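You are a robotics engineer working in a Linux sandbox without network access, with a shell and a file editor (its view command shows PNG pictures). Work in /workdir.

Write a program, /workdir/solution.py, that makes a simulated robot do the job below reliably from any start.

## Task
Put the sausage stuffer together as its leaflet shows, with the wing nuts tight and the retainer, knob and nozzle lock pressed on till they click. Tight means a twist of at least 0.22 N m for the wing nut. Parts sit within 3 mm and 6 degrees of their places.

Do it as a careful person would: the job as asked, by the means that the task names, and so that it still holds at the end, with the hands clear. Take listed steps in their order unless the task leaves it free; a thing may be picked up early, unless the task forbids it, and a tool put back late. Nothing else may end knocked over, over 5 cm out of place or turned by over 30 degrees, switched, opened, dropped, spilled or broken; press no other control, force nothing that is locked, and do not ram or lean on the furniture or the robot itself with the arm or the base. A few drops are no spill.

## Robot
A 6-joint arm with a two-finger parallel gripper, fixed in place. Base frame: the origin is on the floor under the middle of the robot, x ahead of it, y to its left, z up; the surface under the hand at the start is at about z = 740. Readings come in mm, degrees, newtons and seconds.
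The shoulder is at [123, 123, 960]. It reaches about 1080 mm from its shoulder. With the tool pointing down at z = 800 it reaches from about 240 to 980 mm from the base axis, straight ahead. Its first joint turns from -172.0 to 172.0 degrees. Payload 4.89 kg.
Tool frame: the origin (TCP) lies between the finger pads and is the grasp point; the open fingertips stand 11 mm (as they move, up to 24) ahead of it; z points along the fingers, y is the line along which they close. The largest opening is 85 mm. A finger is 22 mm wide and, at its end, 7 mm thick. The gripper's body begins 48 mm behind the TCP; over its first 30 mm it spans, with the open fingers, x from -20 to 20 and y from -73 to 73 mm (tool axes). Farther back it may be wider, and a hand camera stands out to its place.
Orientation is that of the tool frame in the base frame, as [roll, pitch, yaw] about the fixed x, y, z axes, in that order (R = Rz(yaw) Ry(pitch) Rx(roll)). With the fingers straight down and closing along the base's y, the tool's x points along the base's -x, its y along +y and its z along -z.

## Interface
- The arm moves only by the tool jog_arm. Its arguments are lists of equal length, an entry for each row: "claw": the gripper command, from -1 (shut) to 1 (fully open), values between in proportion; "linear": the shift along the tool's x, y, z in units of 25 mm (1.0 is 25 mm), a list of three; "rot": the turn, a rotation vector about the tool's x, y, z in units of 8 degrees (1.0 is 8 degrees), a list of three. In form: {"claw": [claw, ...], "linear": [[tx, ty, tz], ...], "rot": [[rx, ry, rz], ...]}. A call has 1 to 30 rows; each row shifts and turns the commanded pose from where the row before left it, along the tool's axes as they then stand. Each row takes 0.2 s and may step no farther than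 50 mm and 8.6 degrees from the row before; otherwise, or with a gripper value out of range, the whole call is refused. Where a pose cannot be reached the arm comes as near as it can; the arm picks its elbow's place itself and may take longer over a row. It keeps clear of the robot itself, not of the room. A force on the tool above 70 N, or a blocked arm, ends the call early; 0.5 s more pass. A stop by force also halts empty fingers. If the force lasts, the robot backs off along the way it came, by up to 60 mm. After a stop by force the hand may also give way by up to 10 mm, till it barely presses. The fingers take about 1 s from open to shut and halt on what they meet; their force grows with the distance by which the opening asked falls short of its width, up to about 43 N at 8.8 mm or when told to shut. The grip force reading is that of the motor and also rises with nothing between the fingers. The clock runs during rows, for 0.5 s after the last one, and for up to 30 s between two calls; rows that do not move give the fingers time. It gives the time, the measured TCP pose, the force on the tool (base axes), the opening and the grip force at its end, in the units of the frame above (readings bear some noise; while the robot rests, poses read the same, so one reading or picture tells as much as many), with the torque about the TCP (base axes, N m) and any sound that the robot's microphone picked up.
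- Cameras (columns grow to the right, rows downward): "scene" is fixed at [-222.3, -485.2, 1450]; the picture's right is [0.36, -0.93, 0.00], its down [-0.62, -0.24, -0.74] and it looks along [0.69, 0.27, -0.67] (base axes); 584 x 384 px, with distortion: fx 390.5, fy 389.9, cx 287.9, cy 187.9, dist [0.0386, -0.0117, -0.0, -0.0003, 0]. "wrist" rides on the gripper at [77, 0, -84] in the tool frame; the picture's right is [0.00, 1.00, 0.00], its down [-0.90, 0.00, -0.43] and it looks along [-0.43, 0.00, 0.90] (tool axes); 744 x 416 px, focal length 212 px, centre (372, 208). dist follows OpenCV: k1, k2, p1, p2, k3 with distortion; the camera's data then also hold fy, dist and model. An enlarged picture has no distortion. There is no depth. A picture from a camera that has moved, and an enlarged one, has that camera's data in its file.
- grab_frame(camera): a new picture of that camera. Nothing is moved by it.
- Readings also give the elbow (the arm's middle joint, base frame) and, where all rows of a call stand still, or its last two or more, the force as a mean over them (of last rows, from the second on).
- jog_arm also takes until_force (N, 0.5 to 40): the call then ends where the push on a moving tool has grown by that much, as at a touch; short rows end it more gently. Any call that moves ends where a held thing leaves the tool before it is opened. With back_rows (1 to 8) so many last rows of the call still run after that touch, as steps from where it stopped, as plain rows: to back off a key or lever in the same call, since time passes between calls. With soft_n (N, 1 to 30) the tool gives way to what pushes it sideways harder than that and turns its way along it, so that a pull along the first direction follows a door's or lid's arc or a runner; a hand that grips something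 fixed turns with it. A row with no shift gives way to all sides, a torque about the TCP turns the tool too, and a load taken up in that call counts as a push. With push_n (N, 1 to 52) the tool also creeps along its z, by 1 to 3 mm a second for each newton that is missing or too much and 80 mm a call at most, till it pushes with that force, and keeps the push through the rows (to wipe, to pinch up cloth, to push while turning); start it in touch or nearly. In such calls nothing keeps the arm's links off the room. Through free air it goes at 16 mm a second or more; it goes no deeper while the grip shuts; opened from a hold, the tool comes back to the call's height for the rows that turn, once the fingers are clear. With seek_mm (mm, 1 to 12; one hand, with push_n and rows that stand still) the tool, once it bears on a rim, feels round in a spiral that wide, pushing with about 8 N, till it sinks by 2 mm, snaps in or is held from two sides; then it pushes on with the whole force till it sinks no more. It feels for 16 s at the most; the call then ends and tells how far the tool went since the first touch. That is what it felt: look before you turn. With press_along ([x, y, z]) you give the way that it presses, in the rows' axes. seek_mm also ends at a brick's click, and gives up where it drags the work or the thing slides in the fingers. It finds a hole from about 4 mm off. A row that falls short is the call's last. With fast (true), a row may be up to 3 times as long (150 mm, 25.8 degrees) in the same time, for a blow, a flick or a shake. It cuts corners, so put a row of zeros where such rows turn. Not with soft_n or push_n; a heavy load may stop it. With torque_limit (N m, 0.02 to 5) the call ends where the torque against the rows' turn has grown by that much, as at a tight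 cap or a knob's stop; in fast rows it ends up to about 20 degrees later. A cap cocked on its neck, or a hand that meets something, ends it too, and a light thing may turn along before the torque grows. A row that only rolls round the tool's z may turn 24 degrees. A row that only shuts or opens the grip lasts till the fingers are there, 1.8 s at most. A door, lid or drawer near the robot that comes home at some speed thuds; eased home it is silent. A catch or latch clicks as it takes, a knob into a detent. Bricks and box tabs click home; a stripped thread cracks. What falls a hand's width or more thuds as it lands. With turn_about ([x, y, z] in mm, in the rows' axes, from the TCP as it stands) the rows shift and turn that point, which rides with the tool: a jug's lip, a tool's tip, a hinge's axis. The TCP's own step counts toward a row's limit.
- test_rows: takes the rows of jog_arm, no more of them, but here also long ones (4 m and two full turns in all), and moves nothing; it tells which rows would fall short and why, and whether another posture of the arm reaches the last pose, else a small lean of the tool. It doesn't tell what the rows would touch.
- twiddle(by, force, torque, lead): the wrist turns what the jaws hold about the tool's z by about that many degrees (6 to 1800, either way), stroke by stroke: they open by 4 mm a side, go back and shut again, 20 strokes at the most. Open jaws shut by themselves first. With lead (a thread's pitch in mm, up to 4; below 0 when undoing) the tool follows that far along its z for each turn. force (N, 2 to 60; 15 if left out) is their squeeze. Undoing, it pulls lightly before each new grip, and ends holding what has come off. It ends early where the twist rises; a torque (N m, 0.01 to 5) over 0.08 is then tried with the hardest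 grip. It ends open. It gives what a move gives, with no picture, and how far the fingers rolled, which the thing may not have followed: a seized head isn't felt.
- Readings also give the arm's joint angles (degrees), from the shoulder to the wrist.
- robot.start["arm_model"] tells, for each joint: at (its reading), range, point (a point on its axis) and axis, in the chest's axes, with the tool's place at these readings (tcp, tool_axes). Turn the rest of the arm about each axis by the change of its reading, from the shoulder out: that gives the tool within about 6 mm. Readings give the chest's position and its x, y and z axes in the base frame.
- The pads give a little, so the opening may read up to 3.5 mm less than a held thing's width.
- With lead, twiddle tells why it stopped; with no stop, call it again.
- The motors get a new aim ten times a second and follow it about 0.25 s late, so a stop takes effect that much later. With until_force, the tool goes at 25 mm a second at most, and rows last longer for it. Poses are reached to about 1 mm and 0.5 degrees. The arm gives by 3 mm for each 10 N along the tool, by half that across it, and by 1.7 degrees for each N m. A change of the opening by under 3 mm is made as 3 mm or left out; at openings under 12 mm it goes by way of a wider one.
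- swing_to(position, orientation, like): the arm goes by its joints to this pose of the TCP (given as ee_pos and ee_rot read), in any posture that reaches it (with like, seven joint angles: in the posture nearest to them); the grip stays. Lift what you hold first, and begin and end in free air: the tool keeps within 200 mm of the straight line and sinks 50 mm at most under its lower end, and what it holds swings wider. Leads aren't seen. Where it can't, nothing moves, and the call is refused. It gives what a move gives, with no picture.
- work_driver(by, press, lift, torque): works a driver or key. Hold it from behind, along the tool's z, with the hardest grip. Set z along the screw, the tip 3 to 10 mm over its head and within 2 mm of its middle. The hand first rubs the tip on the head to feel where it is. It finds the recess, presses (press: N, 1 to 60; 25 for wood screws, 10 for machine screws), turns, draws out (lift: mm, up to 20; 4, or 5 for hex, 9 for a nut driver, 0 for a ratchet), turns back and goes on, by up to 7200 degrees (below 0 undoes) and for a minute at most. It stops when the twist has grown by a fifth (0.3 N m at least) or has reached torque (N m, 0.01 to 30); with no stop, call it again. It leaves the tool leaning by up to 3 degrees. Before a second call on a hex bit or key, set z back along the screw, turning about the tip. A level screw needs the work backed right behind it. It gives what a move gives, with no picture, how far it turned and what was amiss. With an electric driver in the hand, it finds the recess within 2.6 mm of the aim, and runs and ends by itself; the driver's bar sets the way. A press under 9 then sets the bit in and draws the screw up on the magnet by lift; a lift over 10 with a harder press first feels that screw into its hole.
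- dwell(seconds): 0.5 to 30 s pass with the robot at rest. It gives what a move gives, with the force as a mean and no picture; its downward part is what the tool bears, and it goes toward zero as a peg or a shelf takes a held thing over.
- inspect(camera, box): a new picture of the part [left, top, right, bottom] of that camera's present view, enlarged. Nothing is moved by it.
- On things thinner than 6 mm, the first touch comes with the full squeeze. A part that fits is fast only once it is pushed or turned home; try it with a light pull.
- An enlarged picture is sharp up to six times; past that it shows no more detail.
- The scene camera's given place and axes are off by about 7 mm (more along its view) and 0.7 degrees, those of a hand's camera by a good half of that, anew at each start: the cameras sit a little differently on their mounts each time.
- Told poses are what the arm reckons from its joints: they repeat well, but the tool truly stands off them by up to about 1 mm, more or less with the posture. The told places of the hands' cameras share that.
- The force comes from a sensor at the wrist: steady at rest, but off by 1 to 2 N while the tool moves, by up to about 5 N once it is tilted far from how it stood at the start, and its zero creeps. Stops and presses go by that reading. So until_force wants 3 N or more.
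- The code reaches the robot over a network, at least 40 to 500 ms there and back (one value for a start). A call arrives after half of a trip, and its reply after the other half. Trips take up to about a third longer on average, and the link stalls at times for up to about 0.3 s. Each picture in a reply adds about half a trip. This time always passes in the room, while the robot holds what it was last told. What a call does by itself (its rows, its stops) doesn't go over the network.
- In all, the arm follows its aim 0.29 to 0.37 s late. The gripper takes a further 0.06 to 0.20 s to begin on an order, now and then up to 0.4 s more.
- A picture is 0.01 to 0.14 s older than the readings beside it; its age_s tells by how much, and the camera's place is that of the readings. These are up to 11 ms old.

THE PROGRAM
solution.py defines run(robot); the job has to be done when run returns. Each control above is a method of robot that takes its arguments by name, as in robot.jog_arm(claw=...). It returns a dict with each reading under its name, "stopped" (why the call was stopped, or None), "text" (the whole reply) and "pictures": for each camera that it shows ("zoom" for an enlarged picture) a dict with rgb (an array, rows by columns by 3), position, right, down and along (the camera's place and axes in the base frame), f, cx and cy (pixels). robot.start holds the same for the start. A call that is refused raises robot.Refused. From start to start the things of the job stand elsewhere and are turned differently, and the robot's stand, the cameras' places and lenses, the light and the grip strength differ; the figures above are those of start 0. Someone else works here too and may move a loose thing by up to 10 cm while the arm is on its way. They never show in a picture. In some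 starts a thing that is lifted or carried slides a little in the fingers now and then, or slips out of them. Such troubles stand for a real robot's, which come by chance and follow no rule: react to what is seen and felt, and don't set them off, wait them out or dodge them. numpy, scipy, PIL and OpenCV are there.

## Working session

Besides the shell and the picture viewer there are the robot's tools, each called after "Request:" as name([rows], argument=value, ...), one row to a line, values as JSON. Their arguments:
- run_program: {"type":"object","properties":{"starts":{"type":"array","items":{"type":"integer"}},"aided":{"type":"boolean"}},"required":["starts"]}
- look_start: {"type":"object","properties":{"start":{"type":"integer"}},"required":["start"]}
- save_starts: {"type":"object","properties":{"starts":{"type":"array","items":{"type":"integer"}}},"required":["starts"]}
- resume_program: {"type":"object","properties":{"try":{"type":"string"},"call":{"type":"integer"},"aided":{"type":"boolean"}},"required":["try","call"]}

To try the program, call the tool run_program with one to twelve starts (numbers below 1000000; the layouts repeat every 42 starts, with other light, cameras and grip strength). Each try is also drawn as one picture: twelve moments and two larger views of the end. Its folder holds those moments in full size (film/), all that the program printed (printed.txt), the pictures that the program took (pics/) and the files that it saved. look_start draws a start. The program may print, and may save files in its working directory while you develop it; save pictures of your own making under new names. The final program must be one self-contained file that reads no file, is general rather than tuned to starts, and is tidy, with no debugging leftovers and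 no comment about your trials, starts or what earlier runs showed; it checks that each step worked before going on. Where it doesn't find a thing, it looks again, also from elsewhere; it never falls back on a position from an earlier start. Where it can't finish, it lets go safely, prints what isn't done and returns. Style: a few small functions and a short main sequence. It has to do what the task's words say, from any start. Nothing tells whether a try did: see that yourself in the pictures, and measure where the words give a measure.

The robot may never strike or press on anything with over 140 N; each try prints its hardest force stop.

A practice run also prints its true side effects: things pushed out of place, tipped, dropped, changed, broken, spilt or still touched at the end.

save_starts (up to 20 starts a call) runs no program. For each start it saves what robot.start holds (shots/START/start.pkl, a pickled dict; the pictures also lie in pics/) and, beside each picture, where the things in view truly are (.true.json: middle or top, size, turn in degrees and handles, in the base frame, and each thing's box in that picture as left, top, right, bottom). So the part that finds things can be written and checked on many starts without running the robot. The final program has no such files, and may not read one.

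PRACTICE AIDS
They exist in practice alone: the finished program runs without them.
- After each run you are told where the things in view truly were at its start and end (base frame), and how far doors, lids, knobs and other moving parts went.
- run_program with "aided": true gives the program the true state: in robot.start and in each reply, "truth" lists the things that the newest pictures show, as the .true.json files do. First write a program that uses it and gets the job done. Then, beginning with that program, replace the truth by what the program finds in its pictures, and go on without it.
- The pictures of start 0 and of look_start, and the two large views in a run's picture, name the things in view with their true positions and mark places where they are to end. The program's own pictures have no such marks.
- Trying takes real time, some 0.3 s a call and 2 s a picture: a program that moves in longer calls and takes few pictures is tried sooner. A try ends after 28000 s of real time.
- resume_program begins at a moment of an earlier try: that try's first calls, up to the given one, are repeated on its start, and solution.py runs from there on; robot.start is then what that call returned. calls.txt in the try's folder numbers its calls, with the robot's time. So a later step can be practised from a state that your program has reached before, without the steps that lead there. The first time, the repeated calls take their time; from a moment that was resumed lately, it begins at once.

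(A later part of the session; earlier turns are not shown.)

Request:
run_program(starts=[40,41,126,127,129,134,137,139,142,145])

```text
start 40: the program ran to its end; ended at 3657 s after 2135 calls; force stops 0; side effects: none; picture: runs/038_start40/film.png
truly, at the start (base frame, mm): outlet cup middle [1021.0, 15.0, 772.0], turned 148.0 degrees; gasket middle [848.0, 107.0, 760.0], turned -135.0 degrees; plunger middle [873.0, -131.0, 839.0], turned 116.0 degrees; piston seal middle [788.0, 47.0, 761.0], turned -135.0 degrees; barrel middle [974.0, -88.0, 810.0], turned -54.0 degrees; cross head middle [837.0, -28.0, 756.0], turned 36.0 degrees; guide bush middle [406.0, -478.0, 760.0], turned -155.0 degrees; washer middle [418.0, -288.0, 759.0], turned -133.0 degrees; washer middle [371.0, -339.0, 759.0], turned -133.0 degrees; steel nozzle middle [361.0, -643.0, 752.0], turned -77.0 degrees; wide nozzle middle [484.0, -587.0, 792.0], turned 112.0 degrees; thin nozzle middle [573.0, -453.0, 782.0], turned -70.0 degrees; retainer disc middle [739.0, -1.0, 755.0], turned -51.0 degrees; wing nut middle [629.0, -405.0, 748.0], turned -154.0 degrees; wing nut middle [515.0, -520.0, 758.0], turned -102.0 degrees; palm knob middle [510.0, -361.0, 768.0], turned -112.0 degrees
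truly, at the end (base frame, mm): outlet cup middle [689.0, -265.0, 779.0], turned -135.0 degrees; plunger middle [700.0, -276.0, 881.0], turned 118.0 degrees; barrel middle [699.0, -276.0, 852.0], turned 8.0 degrees; cross head middle [699.0, -275.0, 918.0], turned 45.0 degrees; guide bush middle [700.0, -276.0, 925.0], turned -154.0 degrees; washer middle [743.0, -232.0, 926.0], turned -132.0 degrees; washer middle [655.0, -319.0, 926.0], turned 171.0 degrees; steel nozzle middle [637.0, -213.0, 771.0], turned 47.0 degrees; wide nozzle middle [706.0, -166.0, 797.0], turned 57.0 degrees; thin nozzle middle [590.0, -281.0, 787.0], turned 24.0 degrees; wing nut middle [743.0, -231.0, 938.0], turned -83.0 degrees; wing nut middle [655.0, -319.0, 938.0], turned 81.0 degrees; palm knob middle [700.0, -276.0, 975.0], turned -107.0 degrees; nozzle lock middle [667.0, -243.0, 795.0], turned -134.0 degrees; stuffer base middle [682.0, -258.0, 841.0], turned -135.0 degrees; stuffer leaflet middle [851.0, -427.0, 873.0], turned -135.0 degrees
Trying again: the outlet cup does not sit in the fingers as it should.
Trying again: the outlet cup is not where it should be.
Trying again: the outlet cup does not go in.
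Trying again: the fingers did not get hold of the wing nut.
Trying again: the fingers did not get hold of the wing nut.
The sausage stuffer is put together.

start 41: the program ran to its end; ended at 2911 s after 1998 calls; force stops 0; side effects: none; picture: runs/038_start41/film.png
truly, at the start (base frame, mm): outlet cup middle [672.0, -155.0, 774.0], turned -135.0 degrees; gasket middle [706.0, 36.0, 760.0], turned -135.0 degrees; plunger middle [767.0, -198.0, 839.0], turned 27.0 degrees; piston seal middle [646.0, -24.0, 761.0], turned -135.0 degrees; barrel middle [864.0, -110.0, 810.0], turned 104.0 degrees; cross head middle [798.0, -20.0, 756.0], turned -106.0 degrees; guide bush middle [205.0, -576.0, 760.0], turned 156.0 degrees; washer middle [274.0, -365.0, 759.0], turned -135.0 degrees; washer middle [224.0, -415.0, 759.0], turned -135.0 degrees; steel nozzle middle [206.0, -502.0, 761.0], turned 38.0 degrees; wide nozzle middle [365.0, -588.0, 792.0], turned -132.0 degrees; thin nozzle middle [318.0, -425.0, 782.0], turned -96.0 degrees; retainer disc middle [557.0, -29.0, 752.0], turned -154.0 degrees; wing nut middle [352.0, -365.0, 748.0], turned 48.0 degrees; wing nut middle [330.0, -527.0, 758.0], turned -175.0 degrees; palm knob middle [429.0, -524.0, 768.0], turned -147.0 degrees
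truly, at the end (base frame, mm): outlet cup middle [548.0, -336.0, 779.0], turned -135.0 degrees; plunger middle [558.0, -346.0, 881.0], turned 14.0 degrees; barrel middle [558.0, -346.0, 852.0], turned 7.0 degrees; cross head middle [558.0, -346.0, 918.0], turned -135.0 degrees; guide bush middle [558.0, -346.0, 925.0], turned 162.0 degrees; washer middle [514.0, -390.0, 926.0], turned 162.0 degrees; washer middle [601.0, -301.0, 926.0], turned -156.0 degrees; steel nozzle middle [497.0, -284.0, 770.0], turned -136.0 degrees; wide nozzle middle [564.0, -237.0, 797.0], turned -180.0 degrees; thin nozzle middle [448.0, -352.0, 787.0], turned 11.0 degrees; wing nut middle [602.0, -302.0, 938.0], turned 171.0 degrees; wing nut middle [514.0, -390.0, 938.0], turned 111.0 degrees; palm knob middle [558.0, -346.0, 975.0], turned -154.0 degrees; nozzle lock middle [526.0, -314.0, 795.0], turned -135.0 degrees; stuffer base middle [540.0, -328.0, 841.0], turned -135.0 degrees; stuffer leaflet middle [710.0, -498.0, 873.0], turned -135.0 degrees
Trying again: the cross head slipped out of the fingers.
Trying again: the wing nut slipped out of the fingers.
Trying again: the wing nut does not sit in the fingers as it should.
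Trying again: the fingers met something on their way down.
Trying again: the palm knob has been moved.
The sausage stuffer is put together.

start 126: the program ran to its end; ended at 2442 s after 1618 calls; force stops 0; side effects: none; picture: runs/038_start126/film.png
truly, at the start (base frame, mm): outlet cup middle [748.0, -74.0, 774.0], turned -136.0 degrees; gasket middle [785.0, 117.0, 760.0], turned -136.0 degrees; plunger middle [827.0, -154.0, 839.0], turned -136.0 degrees; piston seal middle [724.0, 58.0, 761.0], turned -136.0 degrees; barrel middle [885.0, -28.0, 810.0], turned -135.0 degrees; cross head middle [838.0, 32.0, 756.0], turned 37.0 degrees; guide bush middle [363.0, -566.0, 760.0], turned -63.0 degrees; washer middle [367.0, -282.0, 759.0], turned -137.0 degrees; washer middle [316.0, -330.0, 759.0], turned -137.0 degrees; steel nozzle middle [168.0, -470.0, 752.0], turned 50.0 degrees; wide nozzle middle [445.0, -457.0, 792.0], turned 70.0 degrees; thin nozzle middle [396.0, -359.0, 782.0], turned -142.0 degrees; retainer disc middle [679.0, 14.0, 755.0], turned -120.0 degrees; wing nut middle [553.0, -442.0, 758.0], turned -94.0 degrees; wing nut middle [363.0, -425.0, 758.0], turned 49.0 degrees; palm knob middle [493.0, -496.0, 768.0], turned 31.0 degrees
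truly, at the end (base frame, mm): outlet cup middle [619.0, -265.0, 779.0], turned -134.0 degrees; plunger middle [630.0, -275.0, 881.0], turned -140.0 degrees; barrel middle [629.0, -275.0, 852.0], turned -178.0 degrees; cross head middle [628.0, -275.0, 918.0], turned 45.0 degrees; guide bush middle [629.0, -275.0, 925.0], turned -74.0 degrees; washer middle [673.0, -231.0, 926.0], turned -136.0 degrees; washer middle [585.0, -319.0, 926.0], turned -135.0 degrees; steel nozzle middle [567.0, -213.0, 770.0], turned 52.0 degrees; wide nozzle middle [635.0, -165.0, 797.0], turned 97.0 degrees; thin nozzle middle [519.0, -281.0, 787.0], turned -113.0 degrees; wing nut middle [585.0, -319.0, 938.0], turned 140.0 degrees; wing nut middle [672.0, -231.0, 938.0], turned 109.0 degrees; palm knob middle [630.0, -275.0, 975.0], turned 36.0 degrees; nozzle lock middle [597.0, -243.0, 795.0], turned -134.0 degrees; stuffer base middle [611.0, -257.0, 841.0], turned -135.0 degrees; stuffer leaflet middle [780.0, -427.0, 873.0], turned -135.0 degrees
Trying again: the outlet cup is not where it should be.
Trying again: the gasket slipped out of the fingers.
The sausage stuffer is put together.

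start 127: the program ran to its end; ended at 2298 s after 1616 calls; force stops 0; side effects: none; picture: runs/038_start127/film.png
truly, at the start (base frame, mm): outlet cup middle [707.0, -191.0, 774.0], turned -135.0 degrees; gasket middle [742.0, 1.0, 760.0], turned -135.0 degrees; plunger middle [887.0, -117.0, 839.0], turned -110.0 degrees; piston seal middle [682.0, -59.0, 761.0], turned -135.0 degrees; barrel middle [829.0, -235.0, 810.0], turned -24.0 degrees; cross head middle [788.0, -102.0, 756.0], turned -135.0 degrees; guide bush middle [221.0, -465.0, 760.0], turned -64.0 degrees; washer middle [328.0, -399.0, 759.0], turned -135.0 degrees; washer middle [279.0, -448.0, 759.0], turned -135.0 degrees; steel nozzle middle [264.0, -523.0, 761.0], turned -123.0 degrees; wide nozzle middle [351.0, -730.0, 792.0], turned -41.0 degrees; thin nozzle middle [397.0, -529.0, 782.0], turned 9.0 degrees; retainer disc middle [570.0, -113.0, 755.0], turned 75.0 degrees; wing nut middle [521.0, -572.0, 758.0], turned -73.0 degrees; wing nut middle [381.0, -595.0, 758.0], turned -58.0 degrees; palm knob middle [476.0, -511.0, 768.0], turned -177.0 degrees
truly, at the end (base frame, mm): outlet cup middle [583.0, -372.0, 779.0], turned -135.0 degrees; plunger middle [593.0, -382.0, 881.0], turned -106.0 degrees; barrel middle [593.0, -382.0, 852.0], turned -38.0 degrees; cross head middle [594.0, -382.0, 918.0], turned -135.0 degrees; guide bush middle [593.0, -382.0, 925.0], turned -54.0 degrees; washer middle [638.0, -338.0, 926.0], turned -132.0 degrees; washer middle [549.0, -425.0, 926.0], turned -174.0 degrees; steel nozzle middle [531.0, -320.0, 770.0], turned -136.0 degrees; wide nozzle middle [600.0, -272.0, 797.0], turned -86.0 degrees; thin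 nozzle middle [484.0, -388.0, 787.0], turned 128.0 degrees; wing nut middle [637.0, -337.0, 938.0], turned 80.0 degrees; wing nut middle [549.0, -425.0, 938.0], turned -37.0 degrees; palm knob middle [593.0, -382.0, 975.0], turned -167.0 degrees; nozzle lock middle [561.0, -350.0, 795.0], turned -134.0 degrees; stuffer base middle [576.0, -364.0, 841.0], turned -135.0 degrees; nozzle board middle [353.0, -551.0, 753.0], turned -135.0 degrees
Trying again: the wing nut does not go in.
The sausage stuffer is put together.

start 129: the program ran to its end; ended at 2259 s after 1438 calls; force stops 0; side effects: none; picture: runs/038_start129/film.png
truly, at the start (base frame, mm): outlet cup middle [811.0, -73.0, 774.0], turned -132.0 degrees; gasket middle [835.0, 120.0, 760.0], turned -132.0 degrees; plunger middle [894.0, -148.0, 839.0], turned -132.0 degrees; piston seal middle [779.0, 56.0, 761.0], turned -132.0 degrees; barrel middle [979.0, -29.0, 810.0], turned 10.0 degrees; cross head middle [887.0, 20.0, 756.0], turned -132.0 degrees; guide bush middle [455.0, -553.0, 760.0], turned -160.0 degrees; washer middle [434.0, -293.0, 759.0], turned -135.0 degrees; washer middle [385.0, -342.0, 759.0], turned -135.0 degrees; steel nozzle middle [346.0, -390.0, 761.0], turned -100.0 degrees; wide nozzle middle [414.0, -668.0, 752.0], turned 132.0 degrees; thin nozzle middle [589.0, -459.0, 782.0], turned -130.0 degrees; retainer disc middle [714.0, 24.0, 755.0], turned 5.0 degrees; wing nut middle [531.0, -315.0, 748.0], turned 158.0 degrees; wing nut middle [241.0, -435.0, 750.0], turned 143.0 degrees; palm knob middle [544.0, -402.0, 768.0], turned -135.0 degrees
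truly, at the end (base frame, mm): outlet cup middle [689.0, -265.0, 779.0], turned -134.0 degrees; plunger middle [699.0, -275.0, 881.0], turned -141.0 degrees; barrel middle [699.0, -275.0, 852.0], turned 65.0 degrees; cross head middle [699.0, -276.0, 918.0], turned -135.0 degrees; guide bush middle [699.0, -276.0, 925.0], turned -166.0 degrees; washer middle [743.0, -232.0, 926.0], turned -141.0 degrees; washer middle [655.0, -319.0, 926.0], turned -130.0 degrees; steel nozzle middle [636.0, -214.0, 770.0], turned -135.0 degrees; wide nozzle middle [705.0, -165.0, 797.0], turned 175.0 degrees; thin nozzle middle [589.0, -282.0, 787.0], turned 30.0 degrees; wing nut middle [743.0, -231.0, 938.0], turned 95.0 degrees; wing nut middle [655.0, -319.0, 938.0], turned 126.0 degrees; palm knob middle [699.0, -275.0, 975.0], turned -129.0 degrees; nozzle lock middle [667.0, -243.0, 795.0], turned -135.0 degrees; stuffer base middle [682.0, -258.0, 841.0], turned -135.0 degrees; nozzle board middle [459.0, -445.0, 753.0], turned -135.0 degrees
The sausage stuffer is put together.

start 134: the program ran to its end; ended at 2307 s after 1623 calls; force stops 0; side effects: none; picture: runs/038_start134/film.png
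truly, at the start (base frame, mm): outlet cup middle [711.0, -254.0, 774.0], turned -132.0 degrees; gasket middle [736.0, -61.0, 760.0], turned -132.0 degrees; plunger middle [885.0, -164.0, 839.0], turned 64.0 degrees; piston seal middle [679.0, -124.0, 761.0], turned -132.0 degrees; barrel middle [868.0, -271.0, 810.0], turned -39.0 degrees; cross head middle [787.0, -161.0, 756.0], turned -132.0 degrees; guide bush middle [387.0, -656.0, 760.0], turned -158.0 degrees; washer middle [328.0, -470.0, 759.0], turned -135.0 degrees; washer middle [279.0, -519.0, 759.0], turned -135.0 degrees; steel nozzle middle [354.0, -788.0, 761.0], turned 63.0 degrees; wide nozzle middle [184.0, -583.0, 792.0], turned 107.0 degrees; thin nozzle middle [477.0, -687.0, 782.0], turned 102.0 degrees; retainer disc middle [560.0, -202.0, 753.0], turned -123.0 degrees; wing nut middle [428.0, -493.0, 748.0], turned 131.0 degrees; wing nut middle [331.0, -640.0, 758.0], turned -9.0 degrees; palm knob middle [381.0, -558.0, 768.0], turned -136.0 degrees
truly, at the end (base frame, mm): outlet cup middle [583.0, -442.0, 779.0], turned -135.0 degrees; plunger middle [593.0, -452.0, 881.0], turned 76.0 degrees; barrel middle [593.0, -452.0, 852.0], turned -93.0 degrees; cross head middle [593.0, -451.0, 918.0], turned -135.0 degrees; guide bush middle [593.0, -452.0, 925.0], turned -153.0 degrees; washer middle [637.0, -408.0, 926.0], turned -158.0 degrees; washer middle [549.0, -495.0, 926.0], turned -175.0 degrees; steel nozzle middle [531.0, -390.0, 770.0], turned -134.0 degrees; wide nozzle middle [600.0, -343.0, 797.0], turned 60.0 degrees; thin nozzle middle [484.0, -459.0, 787.0], turned -146.0 degrees; wing nut middle [637.0, -408.0, 938.0], turned 172.0 degrees; wing nut middle [549.0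, -496.0, 938.0], turned -56.0 degrees; palm knob middle [593.0, -452.0, 975.0], turned -130.0 degrees; nozzle lock middle [561.0, -420.0, 795.0], turned -134.0 degrees; stuffer base middle [576.0, -434.0, 841.0], turned -135.0 degrees; stuffer leaflet middle [742.0, -611.0, 873.0], turned -135.0 degrees
Trying again: the palm knob has been moved.
Trying again: the wing nut slipped out of the fingers.
The sausage stuffer is put together.

start 137: the program ran to its end; ended at 2612 s after 1575 calls; force stops 0; side effects: none; picture: runs/038_start137/film.png
truly, at the start (base frame, mm): outlet cup middle [742.0, -85.0, 774.0], turned -135.0 degrees; gasket middle [777.0, 107.0, 760.0], turned -135.0 degrees; plunger middle [822.0, -164.0, 839.0], turned -135.0 degrees; piston seal middle [717.0, 47.0, 761.0], turned -135.0 degrees; barrel middle [892.0, -105.0, 810.0], turned 96.0 degrees; cross head middle [942.0, 4.0, 756.0], turned -69.0 degrees; guide bush middle [484.0, -503.0, 760.0], turned -66.0 degrees; washer middle [363.0, -293.0, 759.0], turned -135.0 degrees; washer middle [314.0, -342.0, 759.0], turned -135.0 degrees; steel nozzle middle [195.0, -414.0, 758.0], turned 1.0 degrees; wide nozzle middle [286.0, -419.0, 792.0], turned 31.0 degrees; thin nozzle middle [398.0, -351.0, 782.0], turned 166.0 degrees; retainer disc middle [823.0, -40.0, 755.0], turned -40.0 degrees; wing nut middle [575.0, -429.0, 748.0], turned -56.0 degrees; wing nut middle [368.0, -473.0, 758.0], turned 31.0 degrees; palm knob middle [516.0, -360.0, 759.0], turned -49.0 degrees
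truly, at the end (base frame, mm): outlet cup middle [619.0, -265.0, 779.0], turned -135.0 degrees; plunger middle [629.0, -276.0, 881.0], turned -144.0 degrees; barrel middle [629.0, -275.0, 852.0], turned 67.0 degrees; cross head middle [628.0, -276.0, 918.0], turned -135.0 degrees; guide bush middle [629.0, -276.0, 925.0], turned -65.0 degrees; washer middle [585.0, -319.0, 926.0], turned -157.0 degrees; washer middle [673.0, -232.0, 926.0], turned -175.0 degrees; steel nozzle middle [567.0, -213.0, 771.0], turned -135.0 degrees; wide nozzle middle [635.0, -166.0, 797.0], turned 6.0 degrees; thin nozzle middle [519.0, -282.0, 787.0], turned -90.0 degrees; wing nut middle [585.0, -319.0, 938.0], turned -82.0 degrees; wing nut middle [672.0, -231.0, 938.0], turned -98.0 degrees; palm knob middle [629.0, -276.0, 975.0], turned -29.0 degrees; nozzle lock middle [597.0, -243.0, 795.0], turned -135.0 degrees; stuffer base middle [611.0, -257.0, 841.0], turned -135.0 degrees; nozzle board middle [391.0, -445.0, 753.0], turned -135.0 degrees
Trying again: the fingers did not get hold of the wing nut.
Trying again: the steel nozzle gave way as it was gripped.
Trying again: the wide nozzle has been moved.
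The sausage stuffer is put together.

start 139: the program ran to its end; ended at 988 s after 745 calls; force stops 0; side effects: none; picture: runs/038_start139/film.png
truly, at the start (base frame, mm): outlet cup middle [745.0, -142.0, 774.0], turned -131.0 degrees; gasket middle [766.0, 52.0, 760.0], turned -131.0 degrees; plunger middle [829.0, -215.0, 839.0], turned -131.0 degrees; piston seal middle [711.0, -12.0, 761.0], turned -131.0 degrees; barrel middle [908.0, -116.0, 810.0], turned -102.0 degrees; cross head middle [845.0, -36.0, 756.0], turned 52.0 degrees; guide bush middle [429.0, -627.0, 760.0], turned 94.0 degrees; washer middle [363.0, -363.0, 759.0], turned -135.0 degrees; washer middle [314.0, -413.0, 759.0], turned -135.0 degrees; steel nozzle middle [273.0, -552.0, 761.0], turned -67.0 degrees; wide nozzle middle [174.0, -564.0, 752.0], turned -44.0 degrees; thin nozzle middle [289.0, -676.0, 750.0], turned 109.0 degrees; retainer disc middle [657.0, -74.0, 755.0], turned -131.0 degrees; wing nut middle [405.0, -379.0, 758.0], turned 55.0 degrees; wing nut middle [387.0, -664.0, 758.0], turned 98.0 degrees; palm knob middle [544.0, -506.0, 768.0], turned -103.0 degrees
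truly, at the end (base frame, mm): outlet cup middle [619.0, -336.0, 779.0], turned -135.0 degrees; gasket middle [629.0, -346.0, 789.0], turned -146.0 degrees; plunger middle [630.0, -347.0, 881.0], turned -124.0 degrees; piston seal middle [626.0, -349.0, 806.0], turned -40.0 degrees; barrel middle [908.0, -116.0, 810.0], turned -102.0 degrees; cross head middle [845.0, -36.0, 756.0], turned 52.0 degrees; guide bush middle [429.0, -627.0, 760.0], turned 94.0 degrees; washer middle [363.0, -363.0, 759.0], turned -135.0 degrees; washer middle [314.0, -413.0, 759.0], turned -135.0 degrees; steel nozzle middle [273.0, -552.0, 761.0], turned -67.0 degrees; wide nozzle middle [174.0, -564.0, 752.0], turned -44.0 degrees; thin nozzle middle [289.0, -676.0, 750.0], turned 109.0 degrees; retainer disc middle [657.0, -74.0, 755.0], turned -131.0 degrees; wing nut middle [405.0, -379.0, 758.0], turned 55.0 degrees; wing nut middle [387.0, -664.0, 758.0], turned 98.0 degrees; palm knob middle [544.0, -506.0, 768.0], turned -103.0 degrees
Trying again: the piston seal slipped out of the fingers.
Trying again: the piston seal slipped out of the fingers.
Trying again: the piston seal lies where it cannot be gripped.
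Trying again: there is no way to get at the piston seal.
Trying again: the piston seal lies where it cannot be gripped.
Trying again: there is no way to get at the piston seal.
Trying again: the piston seal lies where it cannot be gripped.
Trying again: there is no way to get at the piston seal.
Trying again: the piston seal lies where it cannot be gripped.
Trying again: there is no way to get at the piston seal.
Trying again: the piston seal lies where it cannot be gripped.
Trying again: there is no way to get at the piston seal.
Trying again: the piston seal lies where it cannot be gripped.
Trying again: there is no way to get at the piston seal.
Trying again: the piston seal lies where it cannot be gripped.
Trying again: there is no way to get at the piston seal.
Trying again: the piston seal lies where it cannot be gripped.
Trying again: there is no way to get at the piston seal.
Trying again: the piston seal lies where it cannot be gripped.
Stopped: the piston seal could not be fitted. Not fitted: piston seal, retainer disc, barrel, cross head, guide bush, washer, washer, wing nut, wing nut, palm knob, steel nozzle, nozzle lock, wide nozzle, thin nozzle.

start 142: the program ran to its end; ended at 2494 s after 1829 calls; force stops 0; side effects: none; picture: runs/038_start142/film.png
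truly, at the start (base frame, mm): outlet cup middle [707.0, -49.0, 774.0], turned -135.0 degrees; gasket middle [742.0, 142.0, 760.0], turned -135.0 degrees; plunger middle [786.0, -129.0, 839.0], turned -135.0 degrees; piston seal middle [682.0, 82.0, 761.0], turned -135.0 degrees; barrel middle [890.0, 10.0, 810.0], turned 47.0 degrees; cross head middle [788.0, 40.0, 756.0], turned -135.0 degrees; guide bush middle [329.0, -545.0, 760.0], turned -30.0 degrees; washer middle [328.0, -257.0, 759.0], turned -135.0 degrees; washer middle [279.0, -307.0, 759.0], turned -135.0 degrees; steel nozzle middle [158.0, -419.0, 757.0], turned -52.0 degrees; wide nozzle middle [369.0, -414.0, 792.0], turned 63.0 degrees; thin nozzle middle [485.0, -445.0, 782.0], turned 54.0 degrees; retainer disc middle [558.0, 14.0, 753.0], turned -63.0 degrees; wing nut middle [400.0, -301.0, 758.0], turned -40.0 degrees; wing nut middle [265.0, -380.0, 758.0], turned -35.0 degrees; palm knob middle [438.0, -367.0, 768.0], turned -135.0 degrees
truly, at the end (base frame, mm): outlet cup middle [582.0, -229.0, 779.0], turned -134.0 degrees; plunger middle [593.0, -239.0, 881.0], turned -128.0 degrees; barrel middle [592.0, -239.0, 852.0], turned 152.0 degrees; cross head middle [593.0, -240.0, 918.0], turned -135.0 degrees; guide bush middle [593.0, -239.0, 925.0], turned -30.0 degrees; washer middle [637.0, -196.0, 926.0], turned -141.0 degrees; washer middle [549.0, -284.0, 926.0], turned -141.0 degrees; steel nozzle middle [529.0, -178.0, 770.0], turned -135.0 degrees; wide nozzle middle [599.0, -131.0, 797.0], turned 93.0 degrees; thin nozzle middle [484.0, -247.0, 787.0], turned 72.0 degrees; wing nut middle [637.0, -196.0, 938.0], turned -130.0 degrees; wing nut middle [549.0, -283.0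, 938.0], turned -178.0 degrees; palm knob middle [593.0, -239.0, 975.0], turned -133.0 degrees; nozzle lock middle [560.0, -207.0, 795.0], turned -134.0 degrees; stuffer base middle [576.0, -222.0, 841.0], turned -135.0 degrees; stuffer leaflet middle [745.0, -392.0, 873.0], turned -135.0 degrees
Trying again: the thin nozzle has been moved.
Trying again: the wide nozzle has been moved.
The sausage stuffer is put together.

start 145: the program ran to its end; ended at 2385 s after 1720 calls; force stops 0; side effects: none; picture: runs/038_start145/film.png
truly, at the start (base frame, mm): outlet cup middle [752.0, -141.0, 774.0], turned -133.0 degrees; gasket middle [780.0, 52.0, 760.0], turned -133.0 degrees; plunger middle [954.0, -106.0, 839.0], turned 54.0 degrees; piston seal middle [722.0, -10.0, 761.0], turned -133.0 degrees; barrel middle [871.0, -193.0, 810.0], turned -37.0 degrees; cross head middle [843.0, -27.0, 756.0], turned -134.0 degrees; guide bush middle [412.0, -547.0, 760.0], turned 3.0 degrees; washer middle [363.0, -363.0, 759.0], turned -135.0 degrees; washer middle [314.0, -413.0, 759.0], turned -135.0 degrees; steel nozzle middle [208.0, -559.0, 751.0], turned 23.0 degrees; wide nozzle middle [322.0, -616.0, 792.0], turned -49.0 degrees; thin nozzle middle [507.0, -582.0, 782.0], turned -7.0 degrees; retainer disc middle [617.0, -63.0, 755.0], turned 46.0 degrees; wing nut middle [436.0, -345.0, 750.0], turned -51.0 degrees; wing nut middle [349.0, -500.0, 758.0], turned 9.0 degrees; palm knob middle [565.0, -475.0, 759.0], turned -108.0 degrees
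truly, at the end (base frame, mm): outlet cup middle [618.0, -335.0, 779.0], turned -134.0 degrees; plunger middle [628.0, -345.0, 881.0], turned 44.0 degrees; barrel middle [628.0, -345.0, 852.0], turned 72.0 degrees; cross head middle [629.0, -346.0, 918.0], turned -135.0 degrees; guide bush middle [628.0, -346.0, 925.0], turned 1.0 degrees; washer middle [672.0, -302.0, 926.0], turned -159.0 degrees; washer middle [585.0, -390.0, 926.0], turned -176.0 degrees; steel nozzle middle [565.0, -284.0, 770.0], turned 44.0 degrees; wide nozzle middle [635.0, -237.0, 797.0], turned -98.0 degrees; thin nozzle middle [519.0, -352.0, 787.0], turned 112.0 degrees; wing nut middle [585.0, -390.0, 938.0], turned -66.0 degrees; wing nut middle [672.0, -302.0, 938.0], turned -11.0 degrees; palm knob middle [628.0, -345.0, 975.0], turned -123.0 degrees; nozzle lock middle [596.0, -313.0, 795.0], turned -135.0 degrees; stuffer base middle [611.0, -328.0, 841.0], turned -135.0 degrees; nozzle board middle [388.0, -515.0, 753.0], turned -135.0 degrees
Trying again: the fingers did not get hold of the wing nut.
Trying again: the wing nut slipped out of the fingers.
Trying again: the wing nut slipped out of the fingers.
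The sausage stuffer is put together.
```

```bash
cd /workdir; ls runs | tail -30; ls dev; wc -l solution.py; cmp solution.py dev/solution_036.py; diff -r dev/src dev/src_037 && echo same
```

```text
034_start61
034_start66
034_start68
034_start71
035_start1
035_start15
035_start17
035_start2
035_start3
035_start4
036_start30
036_start31
036_start32
036_start33
036_start34
036_start35
036_start36
036_start37
036_start38
036_start39
038_start126
038_start127
038_start129
038_start134
038_start137
038_start139
038_start142
038_start145
038_start40
038_start41
build.py
cache.txt
conv.py
crops.py
da.py
dc.py
dev1.py
df.py
dims.py
dims2.py
dims3.py
dp.py
drops1.pkl
drops2.pkl
drops3.pkl
drops4.pkl
dv.py
dz.py
e1.py
e2.py
e3.py
e4.py
e5.py
ed.py
f1.py
f10.py
f11.py
f12.py
f13.py
f2.py
f3.py
f4.py
f5.py
f6.py
f7.py
f8.py
f9.py
geo.py
grip.py
harness.py
lg.py
lib0.py
load.py
m.png
m2.png
mkcache.py
mon.sh
mont.py
names.py
o1.txt
o2.txt
o3.txt
o4.txt
off.py
ortho.py
path.py
pm.py
rp.py
rs.py
s.png
sheet.py
slips.py
sm.py
solution_036.py
src
src_024
src_025
src_026
src_027
src_030
src_033
src_034
src_036
src_037
stack.py
sv.py
t1.py
t10.py
t11.py
t12.py
t13.py
t14.py
t15.py
t16.py
t17.py
t18.py
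t19.py
t2.py
t20.py
t21.py
t22.py
t23.py
t24.py
t25.py
t26.py
t27.py
t28.py
t29.py
t3.py
t30.py
t31.py
t32.py
t33.py
t34.py
t35.py
t36.py
t37.py
t38.py
t39.py
t4.py
t40.py
t41.py
t42.py
t43.py
t44.py
t45.py
t46.py
t47.py
t48.py
t49.py
t5.py
t50.py
t51.py
t52.py
t6.py
t7.py
t8.py
t9.py
track.py
tri.py
truth.py
world0.pkl
world1.pkl
world2.pkl
world3.pkl
world4.pkl
world5.pkl
world6.pkl
world7.pkl
world8.pkl
world9.pkl
x_first.py
x_flat.py
x_flip.py
x_nut.py
x_ring.py
x_seek.py
x_self.py
x_servo.py
x_shove.py
x_steps.py
x_survey.py
x_survey2.py
x_thread.py
x_touch.py
1789 solution.py
solution.py dev/solution_036.py differ: byte 52457, line 1036
same
```

View /workdir/runs/038_start139/film.png

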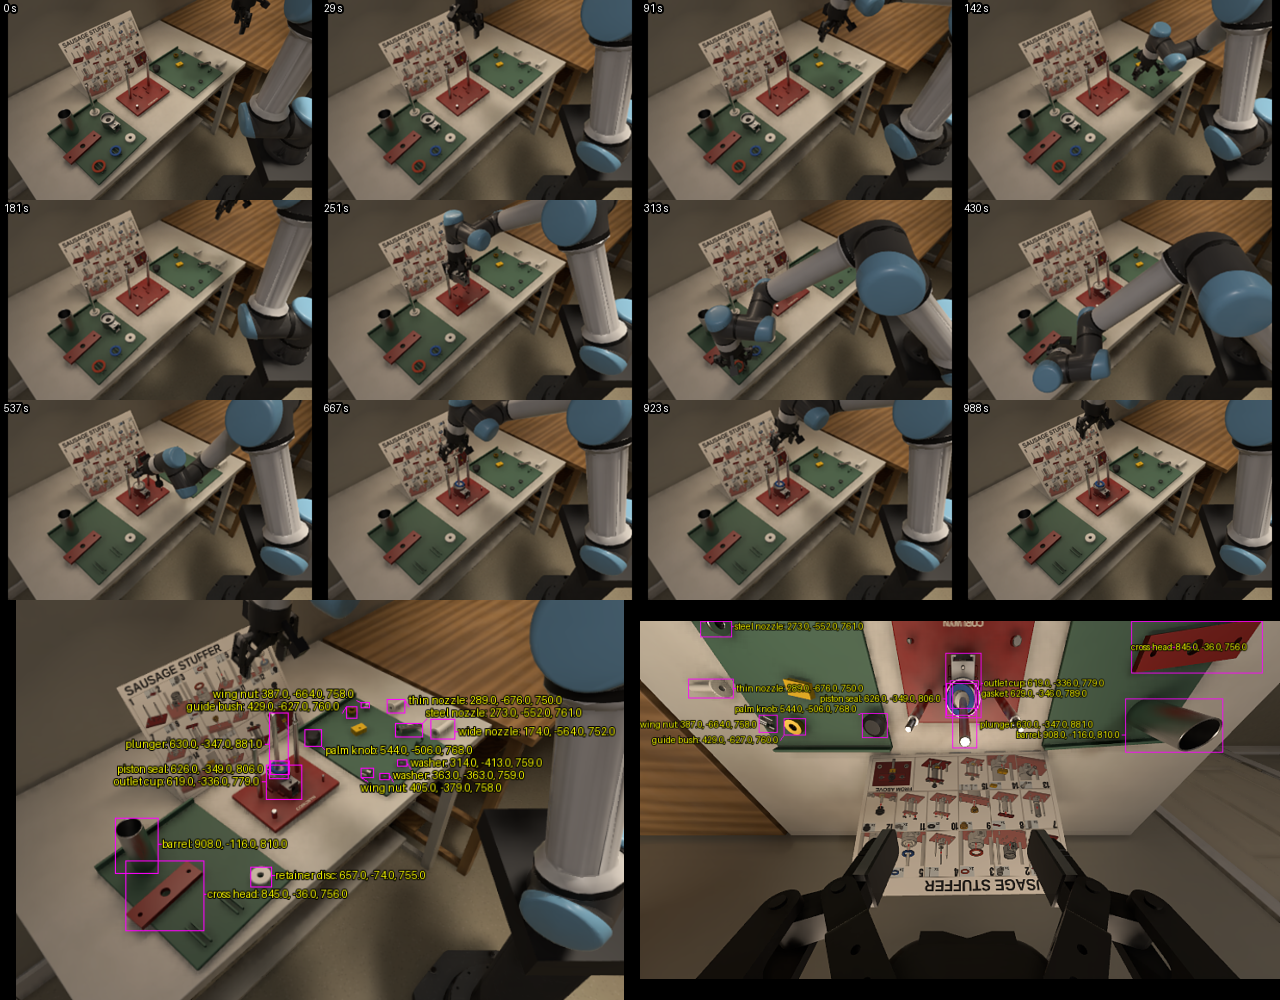

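```bash
cd /workdir; cat runs/038_start139/printed.txt; tail -60 runs/038_start139/calls.txt | cut -c1-200; ls runs/038_start139/pics | tail -30
```

```text
Trying again: the piston seal slipped out of the fingers.
Trying again: the piston seal slipped out of the fingers.
Trying again: the piston seal lies where it cannot be gripped.
Trying again: there is no way to get at the piston seal.
Trying again: the piston seal lies where it cannot be gripped.
Trying again: there is no way to get at the piston seal.
Trying again: the piston seal lies where it cannot be gripped.
Trying again: there is no way to get at the piston seal.
Trying again: the piston seal lies where it cannot be gripped.
Trying again: there is no way to get at the piston seal.
Trying again: the piston seal lies where it cannot be gripped.
Trying again: there is no way to get at the piston seal.
Trying again: the piston seal lies where it cannot be gripped.
Trying again: there is no way to get at the piston seal.
Trying again: the piston seal lies where it cannot be gripped.
Trying again: there is no way to get at the piston seal.
Trying again: the piston seal lies where it cannot be gripped.
Trying again: there is no way to get at the piston seal.
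Trying again: the piston seal lies where it cannot be gripped.
Stopped: the piston seal could not be fitted. Not fitted: piston seal, retainer disc, barrel, cross head, guide bush, washer, washer, wing nut, wing nut, palm knob, steel nozzle, nozzle lock, wide nozzle, thin nozzle.
686 896.8 s test_rows
687 899.3 s jog_arm
688 899.4 s inspect
689 899.6 s test_rows
690 902.1 s jog_arm
691 902.2 s inspect
692 913.2 s jog_arm
693 914.5 s jog_arm
694 914.7 s test_rows
695 917.0 s jog_arm
696 917.9 s jog_arm
697 918.0 s test_rows
698 920.5 s jog_arm
699 920.6 s inspect
700 920.8 s test_rows
701 923.2 s jog_arm
702 923.3 s inspect
703 923.5 s test_rows
704 926.0 s jog_arm
705 926.1 s inspect
706 927.2 s test_rows
707 929.3 s jog_arm
708 930.2 s jog_arm
709 930.3 s test_rows
710 932.6 s jog_arm
711 932.7 s inspect
712 932.8 s test_rows
713 935.3 s jog_arm
714 935.4 s inspect
715 935.6 s test_rows
716 938.1 s jog_arm
717 938.2 s inspect
718 950.0 s jog_arm
719 951.3 s jog_arm
720 951.5 s test_rows
721 953.8 s jog_arm
722 954.7 s jog_arm
723 954.8 s test_rows
724 957.3 s jog_arm
725 957.5 s inspect
726 957.6 s test_rows
727 960.2 s jog_arm
728 960.2 s inspect
729 960.4 s test_rows
730 962.9 s jog_arm
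731 963.0 s inspect
732 964.0 s test_rows
733 966.1 s jog_arm
734 967.0 s jog_arm
735 967.1 s test_rows
736 969.4 s jog_arm
737 969.5 s inspect
738 969.7 s test_rows
739 972.2 s jog_arm
740 972.3 s inspect
741 972.4 s test_rows
742 974.9 s jog_arm
743 975.0 s inspect
744 986.3 s jog_arm
745 988.0 s jog_arm
732_zoom.json
732_zoom.png
735_zoom.json
735_zoom.png
738_zoom.json
738_zoom.png
746_zoom.json
746_zoom.png
749_zoom.json
749_zoom.png
753_zoom.json
753_zoom.png
759_zoom.json
759_zoom.png
762_zoom.json
762_zoom.png
765_zoom.json
765_zoom.png
773_zoom.json
773_zoom.png
776_zoom.json
776_zoom.png
779_zoom.json
779_zoom.png
785_zoom.json
785_zoom.png
789_zoom.json
789_zoom.png
792_zoom.json
792_zoom.png
```

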